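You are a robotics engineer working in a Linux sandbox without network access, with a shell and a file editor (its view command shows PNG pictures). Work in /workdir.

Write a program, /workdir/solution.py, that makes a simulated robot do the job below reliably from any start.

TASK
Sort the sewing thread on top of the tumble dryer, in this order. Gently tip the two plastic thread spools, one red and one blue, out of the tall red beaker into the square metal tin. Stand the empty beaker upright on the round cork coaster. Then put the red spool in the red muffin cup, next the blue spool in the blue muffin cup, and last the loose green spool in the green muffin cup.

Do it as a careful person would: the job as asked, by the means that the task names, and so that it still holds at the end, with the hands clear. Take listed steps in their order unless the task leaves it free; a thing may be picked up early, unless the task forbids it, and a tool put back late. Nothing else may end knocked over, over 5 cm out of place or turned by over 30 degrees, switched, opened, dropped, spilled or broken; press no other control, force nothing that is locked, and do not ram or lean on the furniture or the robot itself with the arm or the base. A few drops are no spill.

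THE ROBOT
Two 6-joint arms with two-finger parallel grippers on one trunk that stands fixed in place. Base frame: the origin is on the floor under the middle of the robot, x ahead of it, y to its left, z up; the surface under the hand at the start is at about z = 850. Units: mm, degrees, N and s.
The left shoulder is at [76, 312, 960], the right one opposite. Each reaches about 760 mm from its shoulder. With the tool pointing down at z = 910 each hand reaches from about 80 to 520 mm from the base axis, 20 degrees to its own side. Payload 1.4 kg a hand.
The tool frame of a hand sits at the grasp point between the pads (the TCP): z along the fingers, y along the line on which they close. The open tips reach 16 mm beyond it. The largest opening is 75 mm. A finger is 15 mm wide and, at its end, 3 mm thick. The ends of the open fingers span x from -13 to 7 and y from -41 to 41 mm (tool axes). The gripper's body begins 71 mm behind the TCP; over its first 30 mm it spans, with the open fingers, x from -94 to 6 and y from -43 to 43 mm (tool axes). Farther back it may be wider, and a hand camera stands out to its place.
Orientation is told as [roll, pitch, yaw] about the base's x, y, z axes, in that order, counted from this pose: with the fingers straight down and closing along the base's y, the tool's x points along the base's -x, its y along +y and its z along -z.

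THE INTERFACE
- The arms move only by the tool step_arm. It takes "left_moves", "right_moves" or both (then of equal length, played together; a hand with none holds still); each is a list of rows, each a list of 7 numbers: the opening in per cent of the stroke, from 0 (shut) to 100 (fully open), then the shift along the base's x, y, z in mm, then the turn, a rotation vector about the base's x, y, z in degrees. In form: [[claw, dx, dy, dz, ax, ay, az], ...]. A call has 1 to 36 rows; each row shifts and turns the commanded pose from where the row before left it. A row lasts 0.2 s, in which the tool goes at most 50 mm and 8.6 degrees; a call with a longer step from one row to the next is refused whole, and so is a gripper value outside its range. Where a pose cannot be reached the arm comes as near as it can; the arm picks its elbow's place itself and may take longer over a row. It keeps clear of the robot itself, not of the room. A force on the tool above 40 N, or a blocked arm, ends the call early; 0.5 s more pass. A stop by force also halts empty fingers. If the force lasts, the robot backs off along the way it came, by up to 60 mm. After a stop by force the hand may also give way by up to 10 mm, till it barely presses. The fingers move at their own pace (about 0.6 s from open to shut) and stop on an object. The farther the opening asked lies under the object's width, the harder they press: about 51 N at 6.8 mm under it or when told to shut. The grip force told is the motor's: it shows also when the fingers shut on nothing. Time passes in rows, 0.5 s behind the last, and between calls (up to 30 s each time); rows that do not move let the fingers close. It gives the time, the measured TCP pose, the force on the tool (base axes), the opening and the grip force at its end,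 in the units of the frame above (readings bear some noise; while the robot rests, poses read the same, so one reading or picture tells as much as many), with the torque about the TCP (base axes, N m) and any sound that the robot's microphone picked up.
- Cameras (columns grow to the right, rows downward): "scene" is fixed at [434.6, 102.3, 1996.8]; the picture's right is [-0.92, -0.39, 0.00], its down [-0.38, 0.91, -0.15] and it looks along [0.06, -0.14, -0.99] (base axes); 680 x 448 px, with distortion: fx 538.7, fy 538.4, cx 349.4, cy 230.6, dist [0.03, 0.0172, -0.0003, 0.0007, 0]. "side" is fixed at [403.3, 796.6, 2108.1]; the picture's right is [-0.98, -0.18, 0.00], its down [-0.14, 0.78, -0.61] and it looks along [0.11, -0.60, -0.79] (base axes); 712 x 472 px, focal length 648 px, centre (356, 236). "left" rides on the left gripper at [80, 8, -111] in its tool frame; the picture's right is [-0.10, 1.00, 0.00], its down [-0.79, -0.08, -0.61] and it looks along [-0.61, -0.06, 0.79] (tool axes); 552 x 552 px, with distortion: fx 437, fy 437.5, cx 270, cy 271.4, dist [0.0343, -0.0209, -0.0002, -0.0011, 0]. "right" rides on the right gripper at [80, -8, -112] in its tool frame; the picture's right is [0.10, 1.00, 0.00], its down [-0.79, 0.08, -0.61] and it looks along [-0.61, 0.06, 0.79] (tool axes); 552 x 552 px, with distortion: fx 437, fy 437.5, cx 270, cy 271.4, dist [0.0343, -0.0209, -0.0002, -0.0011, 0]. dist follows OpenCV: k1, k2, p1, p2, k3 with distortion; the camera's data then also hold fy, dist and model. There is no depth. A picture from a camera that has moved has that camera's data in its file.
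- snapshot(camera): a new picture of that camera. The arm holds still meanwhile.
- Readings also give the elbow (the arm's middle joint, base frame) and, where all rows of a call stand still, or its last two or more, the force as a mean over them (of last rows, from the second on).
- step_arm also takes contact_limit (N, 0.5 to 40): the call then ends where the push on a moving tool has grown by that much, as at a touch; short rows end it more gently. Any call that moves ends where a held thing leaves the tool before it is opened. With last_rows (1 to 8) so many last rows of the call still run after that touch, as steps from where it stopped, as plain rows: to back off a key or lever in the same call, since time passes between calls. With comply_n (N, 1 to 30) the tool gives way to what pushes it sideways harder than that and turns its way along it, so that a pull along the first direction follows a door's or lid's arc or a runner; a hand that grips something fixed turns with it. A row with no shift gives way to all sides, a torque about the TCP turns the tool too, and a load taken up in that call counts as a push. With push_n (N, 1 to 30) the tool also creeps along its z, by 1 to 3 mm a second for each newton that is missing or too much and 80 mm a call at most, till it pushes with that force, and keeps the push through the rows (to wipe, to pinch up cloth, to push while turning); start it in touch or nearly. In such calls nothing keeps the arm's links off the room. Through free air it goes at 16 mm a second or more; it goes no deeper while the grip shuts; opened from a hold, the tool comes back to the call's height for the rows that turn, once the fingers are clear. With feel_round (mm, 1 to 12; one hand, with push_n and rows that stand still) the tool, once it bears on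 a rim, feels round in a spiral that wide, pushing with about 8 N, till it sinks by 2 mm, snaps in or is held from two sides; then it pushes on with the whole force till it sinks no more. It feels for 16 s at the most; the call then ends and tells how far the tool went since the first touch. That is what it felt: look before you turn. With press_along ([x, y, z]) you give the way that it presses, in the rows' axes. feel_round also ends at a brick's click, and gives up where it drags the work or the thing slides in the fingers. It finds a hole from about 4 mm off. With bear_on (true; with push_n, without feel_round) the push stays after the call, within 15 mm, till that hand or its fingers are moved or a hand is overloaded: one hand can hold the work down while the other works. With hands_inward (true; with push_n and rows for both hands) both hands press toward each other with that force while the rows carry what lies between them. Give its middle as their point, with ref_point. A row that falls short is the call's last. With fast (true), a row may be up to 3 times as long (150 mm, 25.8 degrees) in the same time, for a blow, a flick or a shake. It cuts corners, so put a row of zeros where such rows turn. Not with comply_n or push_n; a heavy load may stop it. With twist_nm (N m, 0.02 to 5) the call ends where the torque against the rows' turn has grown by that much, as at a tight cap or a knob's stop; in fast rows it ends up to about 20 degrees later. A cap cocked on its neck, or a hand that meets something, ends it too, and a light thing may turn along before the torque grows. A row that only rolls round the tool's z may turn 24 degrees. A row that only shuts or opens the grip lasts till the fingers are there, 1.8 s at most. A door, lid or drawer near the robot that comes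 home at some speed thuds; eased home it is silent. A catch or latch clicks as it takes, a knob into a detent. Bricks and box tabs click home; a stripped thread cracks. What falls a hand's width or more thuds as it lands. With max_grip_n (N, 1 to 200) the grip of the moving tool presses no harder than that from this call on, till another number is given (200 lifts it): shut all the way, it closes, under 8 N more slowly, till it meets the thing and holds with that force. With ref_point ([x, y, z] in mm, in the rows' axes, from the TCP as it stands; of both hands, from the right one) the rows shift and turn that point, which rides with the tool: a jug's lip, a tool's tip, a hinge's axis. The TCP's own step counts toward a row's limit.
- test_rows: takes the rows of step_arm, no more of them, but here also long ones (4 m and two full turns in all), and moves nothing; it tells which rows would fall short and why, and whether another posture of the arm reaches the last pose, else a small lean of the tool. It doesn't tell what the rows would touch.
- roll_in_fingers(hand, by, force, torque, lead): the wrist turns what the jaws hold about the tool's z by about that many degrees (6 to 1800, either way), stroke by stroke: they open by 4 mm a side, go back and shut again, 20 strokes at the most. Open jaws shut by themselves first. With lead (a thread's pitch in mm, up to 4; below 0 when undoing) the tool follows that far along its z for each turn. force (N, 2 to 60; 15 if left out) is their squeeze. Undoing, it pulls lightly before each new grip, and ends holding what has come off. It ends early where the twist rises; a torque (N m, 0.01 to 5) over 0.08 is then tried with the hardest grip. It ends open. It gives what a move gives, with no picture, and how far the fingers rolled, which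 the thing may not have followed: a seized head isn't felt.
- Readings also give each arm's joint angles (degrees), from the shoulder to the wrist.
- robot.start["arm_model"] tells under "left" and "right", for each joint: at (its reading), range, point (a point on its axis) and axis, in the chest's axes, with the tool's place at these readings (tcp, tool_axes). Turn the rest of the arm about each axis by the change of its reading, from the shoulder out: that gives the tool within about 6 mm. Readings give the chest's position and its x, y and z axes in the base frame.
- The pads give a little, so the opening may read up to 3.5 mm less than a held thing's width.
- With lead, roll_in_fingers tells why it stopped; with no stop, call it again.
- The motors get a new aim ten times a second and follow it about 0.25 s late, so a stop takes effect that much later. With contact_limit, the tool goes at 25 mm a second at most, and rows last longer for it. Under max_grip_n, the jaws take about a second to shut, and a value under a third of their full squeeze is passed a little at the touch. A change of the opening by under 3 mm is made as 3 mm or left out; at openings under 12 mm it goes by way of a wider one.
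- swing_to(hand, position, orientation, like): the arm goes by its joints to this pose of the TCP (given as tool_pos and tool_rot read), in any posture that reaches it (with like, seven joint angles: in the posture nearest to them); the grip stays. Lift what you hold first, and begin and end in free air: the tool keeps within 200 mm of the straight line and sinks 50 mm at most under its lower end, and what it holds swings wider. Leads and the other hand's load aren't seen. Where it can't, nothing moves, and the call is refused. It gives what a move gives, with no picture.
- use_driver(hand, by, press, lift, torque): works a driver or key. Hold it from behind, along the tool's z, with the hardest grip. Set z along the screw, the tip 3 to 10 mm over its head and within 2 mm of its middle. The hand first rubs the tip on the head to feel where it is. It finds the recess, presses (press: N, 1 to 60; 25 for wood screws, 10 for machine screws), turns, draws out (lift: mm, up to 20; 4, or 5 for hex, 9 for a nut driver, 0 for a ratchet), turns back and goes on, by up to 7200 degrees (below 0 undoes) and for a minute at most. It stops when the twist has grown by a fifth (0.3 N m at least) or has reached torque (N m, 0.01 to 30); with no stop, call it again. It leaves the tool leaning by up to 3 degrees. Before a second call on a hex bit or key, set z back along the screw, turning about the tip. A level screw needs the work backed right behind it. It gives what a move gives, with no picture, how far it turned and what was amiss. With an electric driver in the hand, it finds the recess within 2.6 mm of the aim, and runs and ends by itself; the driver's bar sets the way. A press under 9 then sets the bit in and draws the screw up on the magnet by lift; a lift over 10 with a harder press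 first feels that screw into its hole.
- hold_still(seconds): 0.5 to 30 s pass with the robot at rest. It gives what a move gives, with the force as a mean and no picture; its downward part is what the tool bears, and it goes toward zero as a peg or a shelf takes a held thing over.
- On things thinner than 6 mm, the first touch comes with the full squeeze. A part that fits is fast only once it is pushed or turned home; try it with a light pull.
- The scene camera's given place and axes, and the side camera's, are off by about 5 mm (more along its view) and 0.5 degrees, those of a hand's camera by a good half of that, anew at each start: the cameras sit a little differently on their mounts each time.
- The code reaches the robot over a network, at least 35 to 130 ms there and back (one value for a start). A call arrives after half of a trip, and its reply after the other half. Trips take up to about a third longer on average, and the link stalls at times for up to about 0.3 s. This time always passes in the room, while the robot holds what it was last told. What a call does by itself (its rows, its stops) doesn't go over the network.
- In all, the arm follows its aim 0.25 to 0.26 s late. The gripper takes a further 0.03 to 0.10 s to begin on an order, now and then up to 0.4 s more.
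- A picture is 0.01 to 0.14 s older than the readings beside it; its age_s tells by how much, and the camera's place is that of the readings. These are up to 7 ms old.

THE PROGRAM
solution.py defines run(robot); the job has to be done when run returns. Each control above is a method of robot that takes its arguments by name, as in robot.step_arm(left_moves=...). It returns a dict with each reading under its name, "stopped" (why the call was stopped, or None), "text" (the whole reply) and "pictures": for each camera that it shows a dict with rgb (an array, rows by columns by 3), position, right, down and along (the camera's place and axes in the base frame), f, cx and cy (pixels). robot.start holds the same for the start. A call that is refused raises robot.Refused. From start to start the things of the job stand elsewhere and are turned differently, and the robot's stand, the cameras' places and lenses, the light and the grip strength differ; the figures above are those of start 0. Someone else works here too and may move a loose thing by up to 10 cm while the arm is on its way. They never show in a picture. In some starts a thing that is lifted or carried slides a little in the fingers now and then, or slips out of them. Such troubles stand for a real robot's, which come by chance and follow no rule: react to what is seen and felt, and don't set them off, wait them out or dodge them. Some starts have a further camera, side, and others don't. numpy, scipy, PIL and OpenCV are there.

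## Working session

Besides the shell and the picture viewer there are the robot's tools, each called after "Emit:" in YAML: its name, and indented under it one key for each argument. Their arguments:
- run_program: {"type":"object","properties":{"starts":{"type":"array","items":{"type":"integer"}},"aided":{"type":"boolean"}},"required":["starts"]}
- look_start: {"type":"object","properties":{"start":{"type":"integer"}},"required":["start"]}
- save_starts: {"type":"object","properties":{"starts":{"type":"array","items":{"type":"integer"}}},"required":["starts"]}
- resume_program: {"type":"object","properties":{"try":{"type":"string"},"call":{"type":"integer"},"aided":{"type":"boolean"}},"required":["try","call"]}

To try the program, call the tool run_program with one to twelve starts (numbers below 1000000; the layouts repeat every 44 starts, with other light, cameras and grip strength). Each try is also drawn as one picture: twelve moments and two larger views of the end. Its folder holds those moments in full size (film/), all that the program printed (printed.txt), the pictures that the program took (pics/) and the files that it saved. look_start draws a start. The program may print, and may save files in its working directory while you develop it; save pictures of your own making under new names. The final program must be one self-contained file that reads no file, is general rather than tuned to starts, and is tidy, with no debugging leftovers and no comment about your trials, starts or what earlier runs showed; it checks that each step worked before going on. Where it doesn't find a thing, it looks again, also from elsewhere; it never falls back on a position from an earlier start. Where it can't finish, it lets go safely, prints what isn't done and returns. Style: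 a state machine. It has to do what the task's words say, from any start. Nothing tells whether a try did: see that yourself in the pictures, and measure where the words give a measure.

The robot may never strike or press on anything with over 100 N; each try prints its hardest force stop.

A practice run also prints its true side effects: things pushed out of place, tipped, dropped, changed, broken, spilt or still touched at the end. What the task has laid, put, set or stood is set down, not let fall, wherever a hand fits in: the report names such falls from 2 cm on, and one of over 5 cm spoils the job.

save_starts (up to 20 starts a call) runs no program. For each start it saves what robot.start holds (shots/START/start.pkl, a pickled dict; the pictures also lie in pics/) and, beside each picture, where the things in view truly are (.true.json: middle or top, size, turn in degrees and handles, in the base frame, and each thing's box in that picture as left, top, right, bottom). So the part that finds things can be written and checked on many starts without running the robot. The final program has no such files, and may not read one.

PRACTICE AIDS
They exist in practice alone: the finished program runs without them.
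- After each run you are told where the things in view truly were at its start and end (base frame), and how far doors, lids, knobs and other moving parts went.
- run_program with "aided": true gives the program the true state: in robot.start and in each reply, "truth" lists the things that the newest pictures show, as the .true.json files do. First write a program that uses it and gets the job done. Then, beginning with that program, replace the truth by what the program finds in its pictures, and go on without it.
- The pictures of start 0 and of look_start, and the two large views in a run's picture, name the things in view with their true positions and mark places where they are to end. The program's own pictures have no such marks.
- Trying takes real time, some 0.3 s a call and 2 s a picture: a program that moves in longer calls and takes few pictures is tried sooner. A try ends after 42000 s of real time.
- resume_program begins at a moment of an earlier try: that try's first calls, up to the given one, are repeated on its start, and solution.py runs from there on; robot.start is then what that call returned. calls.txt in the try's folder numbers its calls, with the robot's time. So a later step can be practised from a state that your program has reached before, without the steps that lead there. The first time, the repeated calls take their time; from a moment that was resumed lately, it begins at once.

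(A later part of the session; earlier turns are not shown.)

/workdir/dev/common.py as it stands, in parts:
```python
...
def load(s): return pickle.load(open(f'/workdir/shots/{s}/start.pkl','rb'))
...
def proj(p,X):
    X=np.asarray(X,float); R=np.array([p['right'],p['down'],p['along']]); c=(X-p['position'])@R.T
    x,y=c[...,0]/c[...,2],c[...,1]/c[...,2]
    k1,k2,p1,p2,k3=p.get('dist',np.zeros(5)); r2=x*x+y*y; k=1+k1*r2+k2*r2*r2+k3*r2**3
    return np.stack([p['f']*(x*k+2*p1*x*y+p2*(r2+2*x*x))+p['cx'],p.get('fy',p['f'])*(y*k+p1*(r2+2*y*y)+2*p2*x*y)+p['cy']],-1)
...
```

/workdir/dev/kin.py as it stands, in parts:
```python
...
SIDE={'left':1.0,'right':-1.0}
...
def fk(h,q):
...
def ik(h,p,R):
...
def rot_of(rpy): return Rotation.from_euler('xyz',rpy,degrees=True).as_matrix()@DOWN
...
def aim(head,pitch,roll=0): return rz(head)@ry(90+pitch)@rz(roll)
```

View /workdir/dev/z.png

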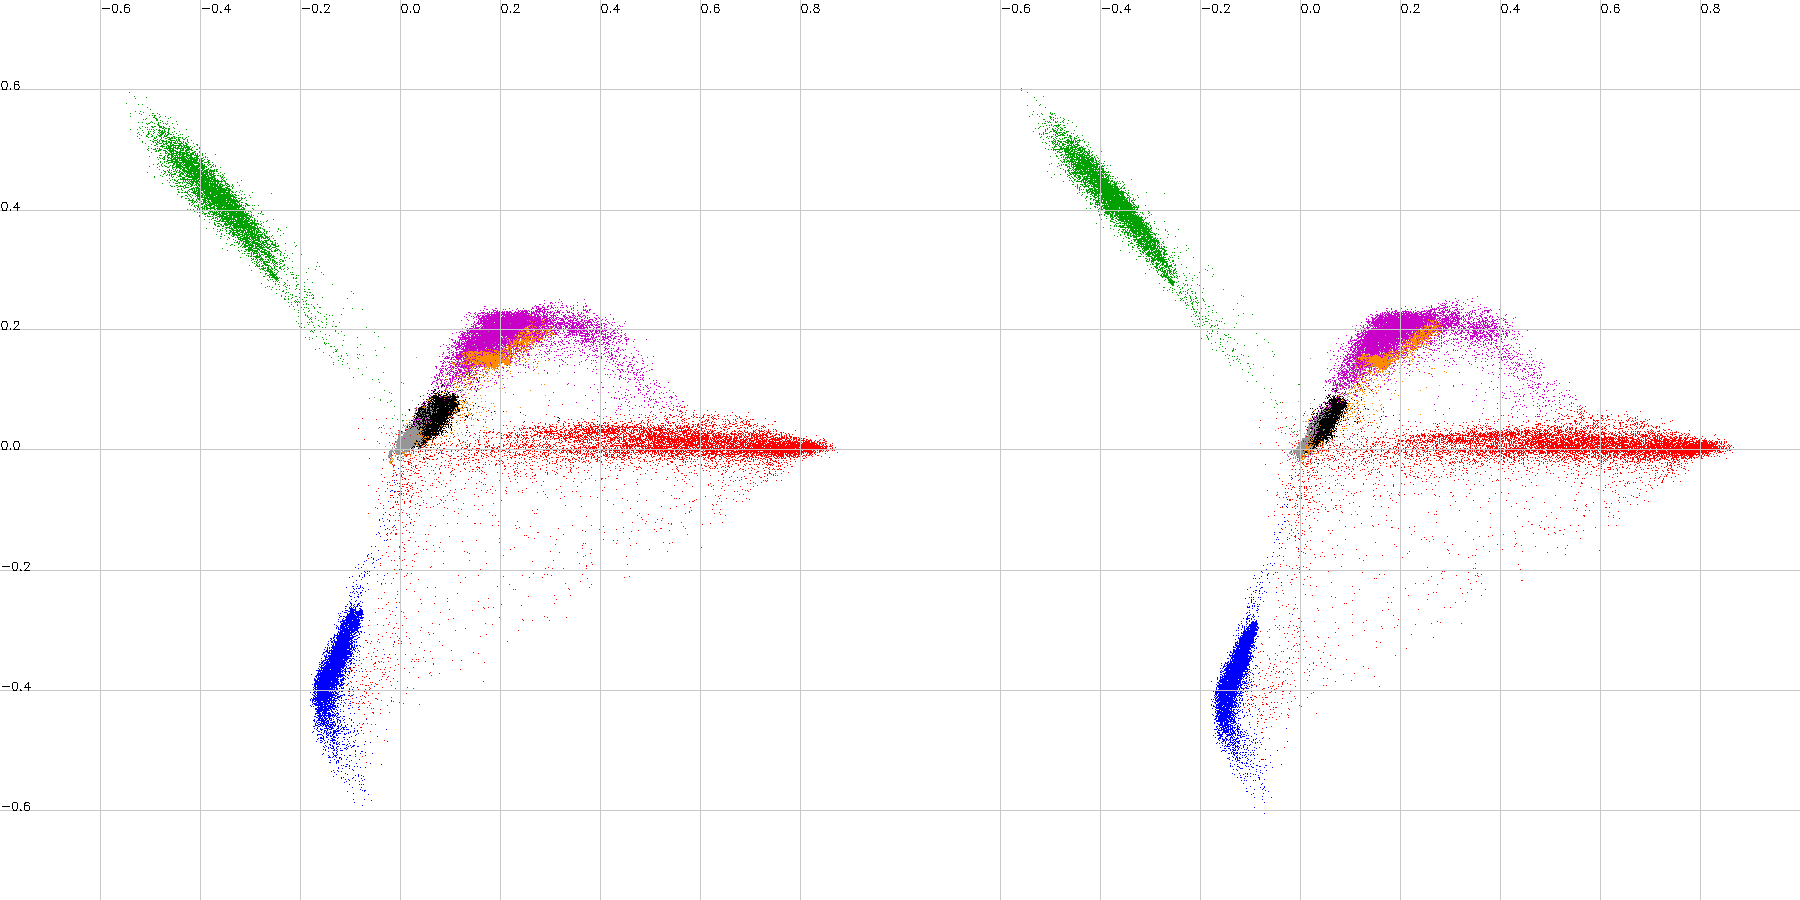

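```bash
cd /workdir/dev; cat > ex2.py <<'E'
import pickle,time
LOG=[]
LO=np.array([-140,-80,5,-85,8,-112]);HI=np.array([140,110,170,85,172,112])
def run(robot):
    st={'r':robot.start}
    rng=np.random.default_rng(int(abs(robot.start['pictures']['scene']['position'][0])*10))
    cmd={h:(np.array(robot.start[h+'_tool_pos'],float),rot_of(robot.start[h+'_tool_rot'])) for h in SIDE}
    def path(h,q1):
        q0=ik(h,*cmd[h]); n=int(np.abs(q1-q0).max()/4)+1
        while True:
            P=[fk(h,q0+(q1-q0)*t) for t in np.linspace(0,1,n+1)]
            if all(np.linalg.norm(a[0]-b[0])<40 and Rotation.from_matrix(b[1]@a[1].T).magnitude()<0.13 for a,b in zip(P,P[1:])): return P
            n+=2
    def low(p,R): return min((p+R@v)[2] for v in([0,41,16],[0,-41,16],[100,0,-118],[7,70,-70],[7,-70,-70],[-100,70,-70],[-100,-70,-70]))
    def go(h,q1,tag=''):
        P=path(h,q1)
        rows=[[100,*(b[0]-a[0]).tolist(),*Rotation.from_matrix(b[1]@a[1].T).as_rotvec(degrees=True).tolist()] for a,b in zip(P,P[1:])]
        for i in range(0,len(rows),36): r=robot.step_arm(**{h+'_moves':rows[i:i+36]})
        p,R=cmd[h]=P[-1]; st['r']=r
        e=np.array(r[h+'_tool_pos'])-p; er=Rotation.from_matrix(rot_of(r[h+'_tool_rot'])@R.T).as_rotvec(degrees=True)
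        print(tag,h,p.round(),'err',e.round(1),er.round(1),'dq',(np.delete(r[h+'_joint angles'],2)-q1).round(1),r['stopped'],[v for k,v in r.items() if 'reach' in k])
        LOG.append(('move',h,tag,q1,{k:v for k,v in r.items() if k!='pictures'}))
    def snap(c,tag):
        r=robot.snapshot(camera=c); LOG.append(('snap',c,tag,r['pictures'][c]))
    for h in SIDE:
        p,R=cmd[h]; go(h,ik(h,[p[0],p[1],1000] if p[2]<1000 else p,R),'up')
    home={h:ik(h,[250,330*SIDE[h],1080],aim(0,60)) for h in SIDE}
    for h in SIDE: go(h,home[h],'home')
    snap('scene','home'); snap('side','home')
    T=robot.start['truth']; T=T['things'] if isinstance(T,dict) else T
    C={'right':[t['centre'] for t in T if 'muffin' in t['name']],'left':[t['centre'] for t in T if t['name'] in('coaster','plastic beaker','square cake tin')]}
    for h,N in(('right',26),('left',14)):
        k=0
        while k<N:
            c=np.mean([C[h][i] for i in rng.integers(0,len(C[h]),3)],0); az=np.degrees(np.arctan2(c[1]-300*SIDE[h],c[0]-60))
            R=aim(az+rng.normal(0,20),rng.uniform(25,85),rng.normal(0,35)); p=c-R@[-rng.uniform(0,80),0,rng.uniform(60,220)]
            q=ik(h,p,R)
            if q is None or (q<LO).any() or (q>HI).any() or q[2]<22: continue
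            if min(low(*x) for x in path(h,q))<(925 if h=='right' else 1000): continue
            go(h,q,'view'); snap(h,'view'); k+=1
            if k%5==0:
                q=q+np.array([2,-2,-1.5,-2,3,4])*(1 if k%10 else [-1,1,1,-1,-1,-1])
                if (q>LO).all() and (q<HI).all(): go(h,q,'nudge'); snap(h,'nudge')
        go(h,home[h],'home')
    pickle.dump(LOG,open('log.pkl','wb'))
E
sed -i 's/(1 if k%10 else \[-1,1,1,-1,-1,-1\])/(1 if k%10 else np.array([-1,1,-1,1,-1,-1]))/' ex2.py
cat kin.py ex2.py > ../solution.py
```

```text
(no output)
```

Emit:
run_program:
  starts: [1,20,6]
  aided: true

```text
start 1: the program ran to its end; ended at 160 s after 103 calls; force stops 0; side effects: none; picture: runs/005_start1/film.png
truly, at the start (base frame, mm): plastic beaker middle [622.0, 213.0, 915.0], turned 152.0 degrees; square cake tin middle [540.0, 42.0, 875.0], turned 0.0 degrees; coaster middle [438.0, 237.0, 852.0], turned -96.0 degrees; thread spool middle [633.0, 207.0, 875.0], turned 160.0 degrees; silicone muffin cup middle [445.0, -117.0, 866.0], turned 60.0 degrees; thread spool middle [609.0, 219.0, 877.0], turned 159.0 degrees; silicone muffin cup middle [550.0, -128.0, 866.0], turned 0.0 degrees; thread spool middle [456.0, -264.0, 870.0], turned -49.0 degrees; silicone muffin cup middle [681.0, -212.0, 866.0], turned -77.0 degrees; tumble dryer start button middle [394.0, -275.0, 760.0], slid to -0.0 (shut 0.0, open 2.0); tumble dryer power button middle [394.0, -170.0, 760.0], slid to -0.0 (shut 0.0, open 2.0); washing machine soap drawer middle [497.0, -454.0, 770.0], slid to 0.0 (shut 0.0, open 200.0); tumble dryer water tank middle [468.0, 168.0, 768.0], slid to 0.0 (shut 0.0, open 200.0); tumble dryer program dial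 middle [386.0, -15.0, 776.0], turned to -0.0 degrees (shut 0.0, open 315.0); gym towel middle [640.0, -510.0, 856.0], its own corners [[852.0, -587.0, 853.0], [852.0, -580.0, 859.0], [431.0, -580.0, 859.0], [431.0, -584.0, 853.0]], 52% lying open; linen napkin middle [571.0, 521.0, 914.0], its own corners [[413.0, 344.0, 916.0], [736.0, 365.0, 915.0], [722.0, 687.0, 917.0], [399.0, 667.0, 915.0]], 100% lying open
truly, at the end (base frame, mm): plastic beaker middle [622.0, 213.0, 915.0], turned 152.0 degrees; square cake tin middle [540.0, 42.0, 875.0], turned 0.0 degrees; coaster middle [438.0, 237.0, 852.0], turned -96.0 degrees; thread spool middle [633.0, 207.0, 875.0], turned 160.0 degrees; silicone muffin cup middle [445.0, -117.0, 866.0], turned 60.0 degrees; thread spool middle [609.0, 219.0, 877.0], turned 159.0 degrees; silicone muffin cup middle [550.0, -128.0, 866.0], turned 0.0 degrees; thread spool middle [456.0, -264.0, 870.0], turned -49.0 degrees; silicone muffin cup middle [681.0, -212.0, 866.0], turned -77.0 degrees; tumble dryer start button middle [394.0, -275.0, 760.0], slid to -0.0 (shut 0.0, open 2.0); tumble dryer power button middle [394.0, -170.0, 760.0], slid to -0.0 (shut 0.0, open 2.0); linen napkin middle [571.0, 521.0, 914.0], its own corners [[413.0, 344.0, 916.0], [736.0, 365.0, 915.0], [722.0, 687.0, 917.0], [399.0, 667.0, 915.0]], 100% lying open; washing machine soap drawer middle [497.0, -454.0, 770.0], slid to 0.0 (shut 0.0, open 200.0); tumble dryer water tank middle [468.0, 168.0, 768.0], slid to 0.0 (shut 0.0, open 200.0)
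truly, parts that move: tumble dryer start button slides from 0 (shut) to 2 (open) mm: -0 at the start, -0 to -0 on the way, -0 at the end; tumble dryer power button slides from 0 (shut) to 2 (open) mm: -0 at the start, -0 to -0 on the way, -0 at the end; washing machine soap drawer slides from 0 (shut) to 200 (open) mm: 0 at the start, 0 to 0 on the way, 0 at the end; tumble dryer water tank slides from 0 (shut) to 200 (open) mm: 0 at the start, 0 to 0 on the way, 0 at the end; tumble dryer program dial turns from 0 (shut) to 315 (open) degrees: -0 at the start, -0 to -0 on the way, -0 at the end; washing machine program dial turns from 0 (shut) to 315 (open) degrees: -0 at the start, -0 to -0 on the way, -0 at the end; laundry cabinet right drawer slides from 0 (shut) to 370 (open) mm: 0 at the start, 0 to 0 on the way, 0 at the end; iron heat dial turns from 0 (shut) to 270 (open) degrees: 0 at the start, 0 to 0 on the way, 0 at the end
] [-0.3 -0.1  0.4] dq [ 0.3 -0.4  0.2  0.1  0.3 -0.2] None []
view right [ 549. -176.  960.] err [-1.7  0.4  4.4] [ 0.2 -0.6 -0.4] dq [ 0.2 -1.1  1.  -0.5  0.3  0.5] None []
view right [ 283. -147. 1009.] err [ 0.  -0.4  1.2] [-0.4  0.3  0. ] dq [-0.1  0.5 -0.7  0.8 -0.  -0.2] None []
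nudge right [ 290. -141. 1039.] err [-2.  -1.2 -5.8] [-0.5  1.   0.2] dq [-0.1  0.1  0.5  0.6 -0.4 -0. ] None []
view right [ 478. -269.  999.] err [-2.8  1.5 -0.8] [ 0.1  0.4 -0.1] dq [ 0.2 -0.4  0.4  0.2  0.1  0.3] None []
home right [ 250. -330. 1080.] err [ 1.3  0.8 -1.7] [-0.   0.   0.5] dq [ 0.3  0.1  0.4 -0.4 -0.2 -0.2] None []
view left [ 412.  157. 1044.] err [-1.9  1.6 -0. ] [ 0.1  0.7 -0. ] dq [-0.2  0.  -0.3  0.8 -0.3 -0.1] None []
view left [ 378.  212. 1052.] err [ 2.  -2.2 -1.2] [-0.2  0.1 -0.6] dq [ 0.2  0.5 -0.3 -0.2 -0.4 -0.3] None []
view left [ 449.  225. 1033.] err [ 0.6  0.2 -2.6] [-0.3  0.5  0.3] dq [-0.1  0.4 -0.1  0.1 -0.1  0.4] None []
view left [ 405.  132. 1048.] err [-0.2  1.7 -0. ] [ 0.4 -0.5 -0. ] dq [ 0.  -0.5  0.7 -0.5  0.6 -0.3] None []
view left [ 430.  259. 1024.] err [-0.6 -0.8  1.4] [ 0.3 -0.8 -0. ] dq [ 0.3 -0.8  0.7 -0.7  0.6  0.2] None []
nudge left [ 438.  250. 1046.] err [-1.7 -0.2 -6.6] [ 0.   1.4 -0.1] dq [-0.1  0.6  0.4  0.3 -0.2  0. ] None []
view left [ 432.  171. 1043.] err [ 0.6 -1.1 -2.5] [-0.1  0.7  0.4] dq [ 0.   0.6 -0.3  0.2 -0.1  0.6] None []
view left [ 450.  132. 1069.] err [-0.9  1.3  0.9] [ 0.  -0.2 -0.1] dq [-0.1 -0.6  0.5 -0.2 -0.  -0.2] None []
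view left [ 503.  195. 1029.] err [-1.6 -0.7  2. ] [ 0.3 -0.3  0.3] dq [ 0.3 -0.7  0.5 -0.3  0.5  0.5] None []
view left [ 495.  177. 1086.] err [-0.5  0.7  0.9] [-0.3 -0.4 -0. ] dq [-0.2 -0.8  1.3 -0.8 -0.3 -0.1] None []
view left [ 493.  302. 1038.] err [-0.1 -1.1 -2.8] [0.1 0.6 0.1] dq [ 0.3  0.5 -0.1  0.3  0.2  0.2] None []
nudge left [ 496.  308. 1048.] err [ 0.2 -1.3 -3.3] [0.2 0.7 0.4] dq [ 0.4  0.5 -0.1  0.2  0.6  0.6] None []
view left [ 392.  244. 1019.] err [-0.3  0.2  0.9] [-0.2 -0.3 -0.1] dq [-0.1 -0.4  0.3 -0.2 -0.2 -0.1] None []
view left [ 429.  309. 1046.] err [-1.1 -1.3 -0.5] [ 0.1 -0.2  0. ] dq [ 0.3 -0.4  0.8 -0.4  0.2  0.3] None []
view left [ 466.  222. 1022.] err [ 0.4 -0.9 -3.8] [-0.2  0.6 -0.4] dq [-0.1  0.5  0.1 -0.1 -0.5 -0.2] None []
view left [ 476.  188. 1038.] err [0.2 0.8 1.1] [-0.4 -0.4 -0.3] dq [-0.2 -0.6  0.7 -0.7 -0.4 -0.5] None []
home left [ 250.  330. 1080.] err [ 1.1 -0.3  0.6] [0.3 0.1 0. ] dq [ 0.5  0.3 -0.4  0.1  0.5  0.4] None []

start 20: the program ran to its end; ended at 165 s after 102 calls; force stops 0; side effects: none; picture: runs/005_start20/film.png
truly, at the start (base frame, mm): plastic beaker middle [709.0, 334.0, 915.0], turned 152.0 degrees; square cake tin middle [586.0, 80.0, 875.0], turned 0.0 degrees; coaster middle [573.0, 261.0, 852.0], turned -48.0 degrees; thread spool middle [720.0, 328.0, 875.0], turned 160.0 degrees; silicone muffin cup middle [484.0, -90.0, 866.0], turned -139.0 degrees; thread spool middle [696.0, 340.0, 877.0], turned 160.0 degrees; silicone muffin cup middle [585.0, -89.0, 866.0], turned -112.0 degrees; thread spool middle [546.0, -185.0, 870.0], turned 54.0 degrees; silicone muffin cup middle [685.0, -169.0, 866.0], turned 97.0 degrees; tumble dryer water tank middle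 [368.0, 268.0, 768.0], slid to 0.0 (shut 0.0, open 200.0); washing machine soap drawer middle [397.0, -354.0, 770.0], slid to 0.0 (shut 0.0, open 200.0); gym towel middle [540.0, -410.0, 856.0], its own corners [[752.0, -487.0, 853.0], [752.0, -480.0, 859.0], [331.0, -480.0, 859.0], [331.0, -484.0, 853.0]], 52% lying open; tumble dryer program dial middle [286.0, 85.0, 776.0], turned to -0.0 degrees (shut 0.0, open 315.0); linen napkin middle [471.0, 621.0, 914.0], its own corners [[313.0, 444.0, 916.0], [636.0, 465.0, 915.0], [622.0, 787.0, 917.0], [299.0, 767.0, 915.0]], 100% lying open; laundry pod middle [398.0, -651.0, 859.0], turned 60.0 degrees; laundry pod middle [448.0, -651.0, 857.0], turned 91.0 degrees
truly, at the end (base frame, mm): plastic beaker middle [709.0, 334.0, 915.0], turned 152.0 degrees; square cake tin middle [586.0, 80.0, 875.0], turned 0.0 degrees; coaster middle [573.0, 261.0, 852.0], turned -48.0 degrees; thread spool middle [720.0, 328.0, 875.0], turned 160.0 degrees; silicone muffin cup middle [484.0, -90.0, 866.0], turned -139.0 degrees; thread spool middle [696.0, 340.0, 877.0], turned 160.0 degrees; silicone muffin cup middle [585.0, -89.0, 866.0], turned -112.0 degrees; thread spool middle [546.0, -185.0, 870.0], turned 54.0 degrees; silicone muffin cup middle [685.0, -169.0, 866.0], turned 97.0 degrees; washing machine soap drawer middle [397.0, -354.0, 770.0], slid to 0.0 (shut 0.0, open 200.0); tumble dryer water tank middle [368.0, 268.0, 768.0], slid to 0.0 (shut 0.0, open 200.0); washing machine program dial middle [306.0, -535.0, 776.0], turned to -0.0 degrees (shut 0.0, open 315.0); gym towel middle [540.0, -410.0, 856.0], its own corners [[752.0, -487.0, 853.0], [752.0, -480.0, 859.0], [331.0, -480.0, 859.0], [331.0, -484.0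, 853.0]], 52% lying open; tumble dryer program dial middle [286.0, 85.0, 776.0], turned to -0.0 degrees (shut 0.0, open 315.0); linen napkin middle [471.0, 621.0, 914.0], its own corners [[313.0, 444.0, 916.0], [636.0, 465.0, 915.0], [622.0, 787.0, 917.0], [299.0, 767.0, 915.0]], 100% lying open; laundry pod middle [398.0, -651.0, 859.0], turned 60.0 degrees
truly, parts that move: tumble dryer water tank slides from 0 (shut) to 200 (open) mm: 0 at the start, 0 to 0 on the way, 0 at the end; washing machine soap drawer slides from 0 (shut) to 200 (open) mm: 0 at the start, 0 to 0 on the way, 0 at the end; tumble dryer program dial turns from 0 (shut) to 315 (open) degrees: -0 at the start, -0 to -0 on the way, -0 at the end; washing machine program dial turns from 0 (shut) to 315 (open) degrees: -0 at the start, -0 to -0 on the way, -0 at the end; iron heat dial turns from 0 (shut) to 270 (open) degrees: 0 at the start, 0 to 0 on the way, 0 at the end
-0.5  0.5 -0.3] dq [ 0.1  0.5 -0.4  0.5  0.5  0.1] None []
view right [ 554. -154.  954.] err [-2.6 -1.7  2.3] [ 0.2 -0.2  0.2] dq [-0.2 -0.9  1.  -0.3 -0.4 -0.3] None []
view right [ 408. -186.  977.] err [-0.7 -2.4 -0.4] [ 0.1  0.8 -0.3] dq [-0.4  0.1 -0.5  1.  -0.2  0.3] None []
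nudge right [ 415. -177. 1005.] err [-4.1 -3.8 -8.8] [-0.6  1.4  0.2] dq [-0.6  0.1  0.8  0.8 -0.6 -0.5] None []
view right [ 459. -122.  989.] err [-2.6  1.5  0.5] [ 0.2 -0.5  0.6] dq [ 0.2 -0.6  0.9 -0.7 -0.3 -0.3] None []
home right [ 250. -330. 1080.] err [ 3.8 -1.   1.8] [-0.1 -0.4 -0.2] dq [-0.1  0.5 -0.6 -0.4  0.   0.1] None []
view left [ 548.  219. 1053.] err [-2.1 -0.   0.4] [-0.1  0.2 -0.5] dq [-0.  -0.6  0.8 -0.2 -0.3 -0.4] None []
view left [ 506.  342. 1024.] err [ 0.5  0.2 -4.6] [ 0.1  0.4 -0. ] dq [-0.   0.2  0.7 -0.5  0.1 -0. ] None []
view left [ 491.  258. 1017.] err [ 0.1  0.3 -2.9] [-0.2  0.8 -0.1] dq [-0.2  0.6 -0.4  0.5 -0.3 -0.1] None []
view left [ 487.  217. 1026.] err [-1.1  1.9  2.7] [ 0.3 -0.5  0.4] dq [-0.  -0.7  0.5 -0.2  0.5  0.2] None []
view left [ 516.  316. 1035.] err [ 1.3 -1.5 -5.4] [ 0.4  0.6 -0.2] dq [ 0.4  0.6  0.1 -0.1  0.6 -0.2] None []
nudge left [ 526.  307. 1065.] err [-1.4  1.2 -9.1] [-0.1  1.5 -0.2] dq [-0.2  0.7  0.5  0.4 -0.2 -0.4] None []
view left [ 491.  112. 1048.] err [-0.7 -0.9  1.9] [-0.4 -0.6 -0.5] dq [ 0.1 -1.   1.3 -1.1 -0.3 -0.4] None []
view left [ 562.  264. 1056.] err [-2.3 -1.7  2.7] [ 0.1 -0.2  0.3] dq [ 0.3 -0.6  0.5 -0.   0.5  0.4] None []
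view left [ 526.  271. 1040.] err [ 0.6 -1.1 -3.5] [ 0.4  0.5 -0.4] dq [ 0.3  0.5 -0.2  0.2  0.3 -0.3] None []
view left [ 501.  222. 1027.] err [-1.4  1.7  1.5] [-0.4 -0.5  0.5] dq [-0.2 -1.3  1.8 -1.1 -0.2  0.3] None []
view left [ 527.  352. 1038.] err [-0.4 -0.7  0.3] [ 0.5 -0.1  0.5] dq [ 0.3 -0.7  1.3 -0.9  0.7  0.6] None []
nudge left [ 529.  363. 1050.] err [ 0.2 -2.1 -8.2] [0.  1.  0.1] dq [ 0.4 -0.1  2.  -1.1  0.5  0.4] None []
view left [ 454.  259. 1026.] err [ 2.9  1.6 -2.7] [ 0.1  0.4 -0.3] dq [-0.3  0.9 -0.6  0.2 -0.3 -0.6] None []
view left [ 545.  293. 1039.] err [-1.8 -0.2  3.6] [-0.5 -0.7  0.2] dq [-0.1 -1.6  2.1 -1.2 -0.4  0.3] None []
view left [ 503.  245. 1046.] err [ 0.6  2.5 -5. ] [0.3 0.8 0.6] dq [-0.2  0.6  0.1  0.   0.4  0.4] None []
view left [ 485.  239. 1027.] err [-0.6 -1.5 -3.6] [ 0.3  0.6 -0.8] dq [ 0.1  0.4  0.1  0.1 -0.3 -0.6] None []
home left [ 250.  330. 1080.] err [1.9 0.6 1. ] [ 0.3 -0.3  0.2] dq [ 0.3  0.1 -0.2 -0.3  0.4  0.3] None []

start 6: the program ran to its end; ended at 178 s after 103 calls; force stops 0; side effects: none; picture: runs/005_start6/film.png
truly, at the start (base frame, mm): plastic beaker middle [729.0, 228.0, 915.0], turned -140.0 degrees; square cake tin middle [584.0, 7.0, 875.0], turned -167.0 degrees; coaster middle [497.0, 223.0, 852.0], turned 48.0 degrees; thread spool middle [739.0, 237.0, 875.0], turned -146.0 degrees; silicone muffin cup middle [511.0, -174.0, 866.0], turned 5.0 degrees; thread spool middle [719.0, 220.0, 878.0], turned -145.0 degrees; silicone muffin cup middle [629.0, -190.0, 866.0], turned 0.0 degrees; thread spool middle [498.0, -308.0, 870.0], turned 91.0 degrees; silicone muffin cup middle [797.0, -273.0, 866.0], turned 140.0 degrees; tumble dryer start button middle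 [394.0, -275.0, 760.0], slid to -0.0 (shut 0.0, open 2.0); tumble dryer power button middle [394.0, -170.0, 760.0], slid to -0.0 (shut 0.0, open 2.0); washing machine soap drawer middle [497.0, -454.0, 770.0], slid to 0.0 (shut 0.0, open 200.0); tumble dryer water tank middle [468.0, 168.0, 768.0], slid to 0.0 (shut 0.0, open 200.0); tumble dryer program dial middle [386.0, -15.0, 776.0], turned to -0.0 degrees (shut 0.0, open 315.0); gym towel middle [640.0, -510.0, 856.0], its own corners [[852.0, -587.0, 853.0], [852.0, -580.0, 859.0], [431.0, -580.0, 859.0], [431.0, -584.0, 853.0]], 52% lying open; linen napkin middle [571.0, 521.0, 914.0], its own corners [[413.0, 344.0, 916.0], [736.0, 365.0, 915.0], [722.0, 687.0, 917.0], [399.0, 667.0, 915.0]], 100% lying open
truly, at the end (base frame, mm): plastic beaker middle [729.0, 228.0, 915.0], turned -140.0 degrees; square cake tin middle [584.0, 7.0, 875.0], turned -167.0 degrees; coaster middle [497.0, 223.0, 852.0], turned 48.0 degrees; thread spool middle [739.0, 237.0, 875.0], turned -146.0 degrees; silicone muffin cup middle [511.0, -174.0, 866.0], turned 5.0 degrees; thread spool middle [719.0, 220.0, 878.0], turned -145.0 degrees; silicone muffin cup middle [629.0, -190.0, 866.0], turned 0.0 degrees; thread spool middle [498.0, -308.0, 870.0], turned 91.0 degrees; silicone muffin cup middle [797.0, -273.0, 866.0], turned 140.0 degrees; tumble dryer start button middle [394.0, -275.0, 760.0], slid to -0.0 (shut 0.0, open 2.0); tumble dryer power button middle [394.0, -170.0, 760.0], slid to -0.0 (shut 0.0, open 2.0); linen napkin middle [571.0, 521.0, 914.0], its own corners [[413.0, 344.0, 916.0], [736.0, 365.0, 915.0], [722.0, 687.0, 917.0], [399.0, 667.0, 915.0]], 100% lying open; tumble dryer water tank middle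 [468.0, 168.0, 768.0], slid to 0.0 (shut 0.0, open 200.0); washing machine soap drawer middle [497.0, -454.0, 770.0], slid to 0.0 (shut 0.0, open 200.0)
truly, parts that move: tumble dryer start button slides from 0 (shut) to 2 (open) mm: -0 at the start, -0 to -0 on the way, -0 at the end; tumble dryer power button slides from 0 (shut) to 2 (open) mm: -0 at the start, -0 to -0 on the way, -0 at the end; washing machine soap drawer slides from 0 (shut) to 200 (open) mm: 0 at the start, 0 to 0 on the way, 0 at the end; tumble dryer water tank slides from 0 (shut) to 200 (open) mm: 0 at the start, 0 to 0 on the way, 0 at the end; tumble dryer program dial turns from 0 (shut) to 315 (open) degrees: -0 at the start, -0 to -0 on the way, -0 at the end; washing machine program dial turns from 0 (shut) to 315 (open) degrees: -0 at the start, -0 to -0 on the way, -0 at the end; laundry cabinet right drawer slides from 0 (shut) to 370 (open) mm: 0 at the start, 0 to 0 on the way, 0 at the end; iron heat dial turns from 0 (shut) to 270 (open) degrees: 0 at the start, 0 to 0 on the way, 0 at the end
3.8] [-0.   0.7 -0.4] dq [ 0.3  0.5 -0.1  0.3  0.4  0.6] None []
view right [ 598. -289.  998.] err [-0.8  1.   4.3] [-0.  -0.8 -0.3] dq [ 0.2 -1.1  1.2 -0.8  0.3  0.5] None []
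view right [ 522. -199.  977.] err [ 2.5 -0.6 -3. ] [-0.1 -0.   0.1] dq [-0.1  0.6 -0.4 -0.2 -0.  -0.3] None []
nudge right [ 533. -187. 1002.] err [-1.9  0.6 -7.9] [0.1 1.1 0.3] dq [-0.   0.4  1.  -0.2 -0.4 -0.2] None []
view right [ 496. -217.  984.] err [-1.1  3.  -4.2] [0.5 0.9 0.3] dq [ 0.2  0.6 -0.2  0.3 -0.6  0.4] None []
home right [ 250. -330. 1080.] err [4.6 0.4 2.2] [-0.1 -0.2 -0.5] dq [ 0.6  0.9 -1.  -0.2  0.5  0.9] None []
view left [ 460.  245. 1025.] err [-3.7  4.2 -2.6] [0.  0.7 0.6] dq [-0.5 -0.4  0.7  0.3  0.1  0.1] None []
view left [ 478.  197. 1022.] err [-1.   0.3  2.8] [-0.5 -0.2 -0.3] dq [-0.2 -0.5  0.2 -0.1 -0.5 -0.4] None []
view left [ 434.  169. 1044.] err [ 0.5  3.3 -2. ] [0.8 0.6 0.2] dq [-0.2  0.5 -0.3  0.6  0.5 -0.3] None []
view left [ 470.  111. 1043.] err [-1.2  1.7  1.9] [-0.4 -0.   0.5] dq [-0.2 -0.4  0.1  0.1 -0.1  0.4] None []
view left [ 516.  210. 1036.] err [ 0.1 -0.3 -4.6] [ 0.7  0.6 -0.1] dq [ 0.2  0.5 -0.2  0.3  0.6 -0.3] None []
nudge left [ 524.  199. 1065.] err [ -1.8   1.8 -11.9] [ 0.2  1.9 -0.3] dq [-0.3  0.8  0.6  0.5 -0.3 -0.4] None []
view left [ 433.  229. 1029.] err [ 2.9 -0.7 -1.3] [-0.5 -0.2  0.2] dq [-0.1  0.5 -0.  -0.6 -0.4  0.3] None []
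view left [ 483.  136. 1033.] err [-0.8  1.1  0.1] [-0.4 -0.2 -0.4] dq [-0.3 -0.9  1.4 -1.  -0.5 -0.5] None []
view left [ 487.   95. 1052.] err [-1.6 -0.5 -6.3] [ 0.6  0.8 -0.5] dq [ 0.1  0.3  0.6 -0.1 -0.1 -0.5] None []
view left [ 417.  263. 1016.] err [ 0.2 -2.4 -3.8] [0.1 0.6 0.2] dq [ 0.5  0.5  0.1 -0.1  0.3  0.6] None []
view left [ 604.  245. 1045.] err [-1.1 -0.5  3.6] [-0.2 -0.6 -0.6] dq [-0.1 -1.   1.1 -0.7 -0.6 -0.4] None []
nudge left [ 606.  258. 1059.] err [ 0.6 -1.2 -9.8] [ 0.   1.1 -0. ] dq [ 0.1  0.5  0.9 -0.4 -0.1  0.1] None []
view left [ 495.   87. 1033.] err [ 1.9 -1.6 -5.3] [-0.   0.3 -0.4] dq [ 0.   0.4  0.8 -0.9 -0.3 -0.4] None []
view left [ 464.  132. 1031.] err [-1.1 -3.8 -5.2] [ 0.   0.6 -0.8] dq [ 0.3  0.4  0.5 -0.5 -0.3 -0.4] None []
view left [ 550.  274. 1032.] err [-1.6 -1.5  1. ] [-0.2  0.2  0.3] dq [ 0.1 -0.4  0.5 -0.1  0.2  0.5] None []
view left [ 542.  135. 1033.] err [-1.3 -1.5  4.5] [-0.8 -0.4  0. ] dq [ 0.  -0.7  0.4 -0.4 -0.4  0.4] None []
home left [ 250.  330. 1080.] err [ 3.2 -2.   1.5] [-0.2 -0.3 -0.3] dq [ 0.7  0.4 -0.4 -0.3 -0.1  0.5] None []
```

```bash
cd /workdir/dev; cat > v.py <<'E'
from common import *
L=pickle.load(open('../runs/005_start20/log.pkl','rb'))
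P=[e[3] for e in L if e[0]=='snap' and e[2]=='view']
ims=[cv2.resize(P[i]['rgb'][:,:,::-1],(400,400),interpolation=cv2.INTER_AREA) for i in (0,3,6,9,12,26,27,29,30,33)]
cv2.imwrite('z.png',np.vstack([np.hstack(ims[:5]),np.hstack(ims[5:])]))
E
python3 v.py
```

```text
(no output)
```

View /workdir/dev/z.png

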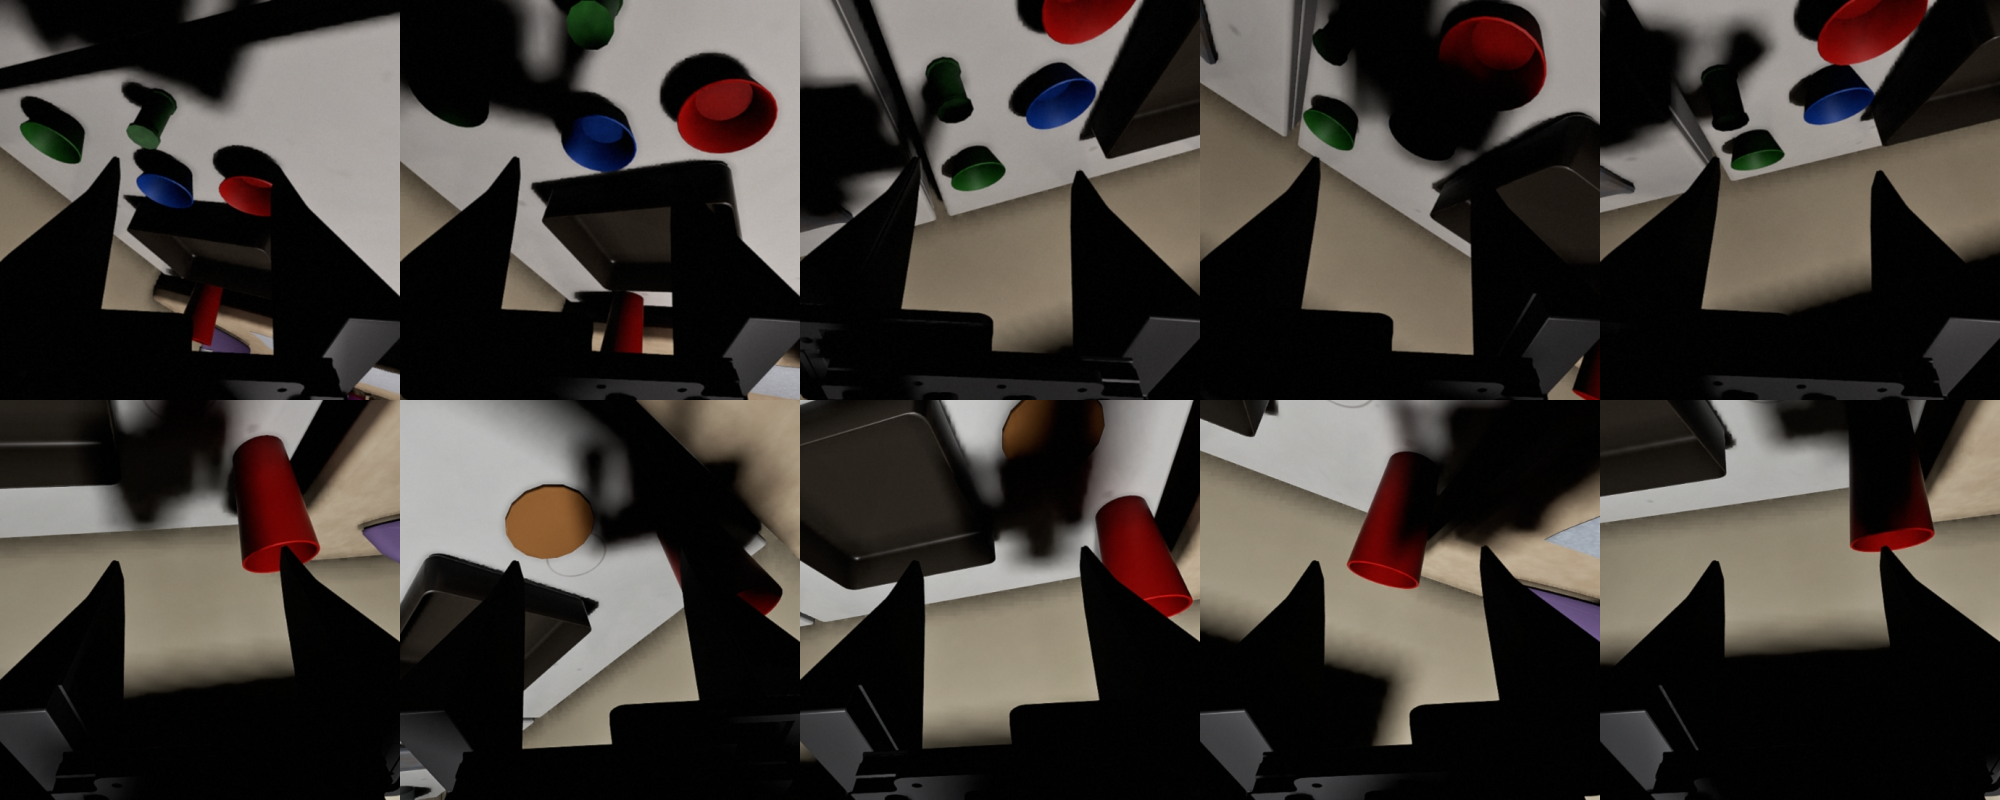

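```bash
cd /workdir/dev; cat > f.py <<'E'
from common import *
from kin import *
ims=[]
for s,h in((38,'right'),(13,'left')):
    d=load(s); p=d['pictures'][h]; R=rot_of(d[h+'_tool_rot']); P=np.array(d[h+'_tool_pos'])
    im=(255*(p['rgb'][170:552,:,::-1]/255.)**.6).astype(np.uint8); k=3.4
    im=cv2.resize(im,None,fx=k,fy=k,interpolation=cv2.INTER_CUBIC)
    for sg in(1,-1):
        for line,c in(([(7,37.5,16),(7,40.5,16),(7,44,0),(7,49,-15),(7,68,-66)],(0,0,255)),([(7,37.5,16),(-8,37.5,16),(-13,37.5,9),(-38,37.5,-14),(-60,37.5,-38),(-105,37.5,-58)],(0,255,0))):
            X=np.array(line,float)*[1,sg,1]; uv=(proj(p,X@R.T+P)-[0,170]+.5)*k
            cv2.polylines(im,[uv.astype(np.int32)],False,c,1)
            for u in uv: cv2.circle(im,tuple(u.astype(int)),3,c,-1)
    ims.append(im[:800])
cv2.imwrite('z.png',np.vstack(ims))
E
python3 f.py
```

```text
(no output)
```

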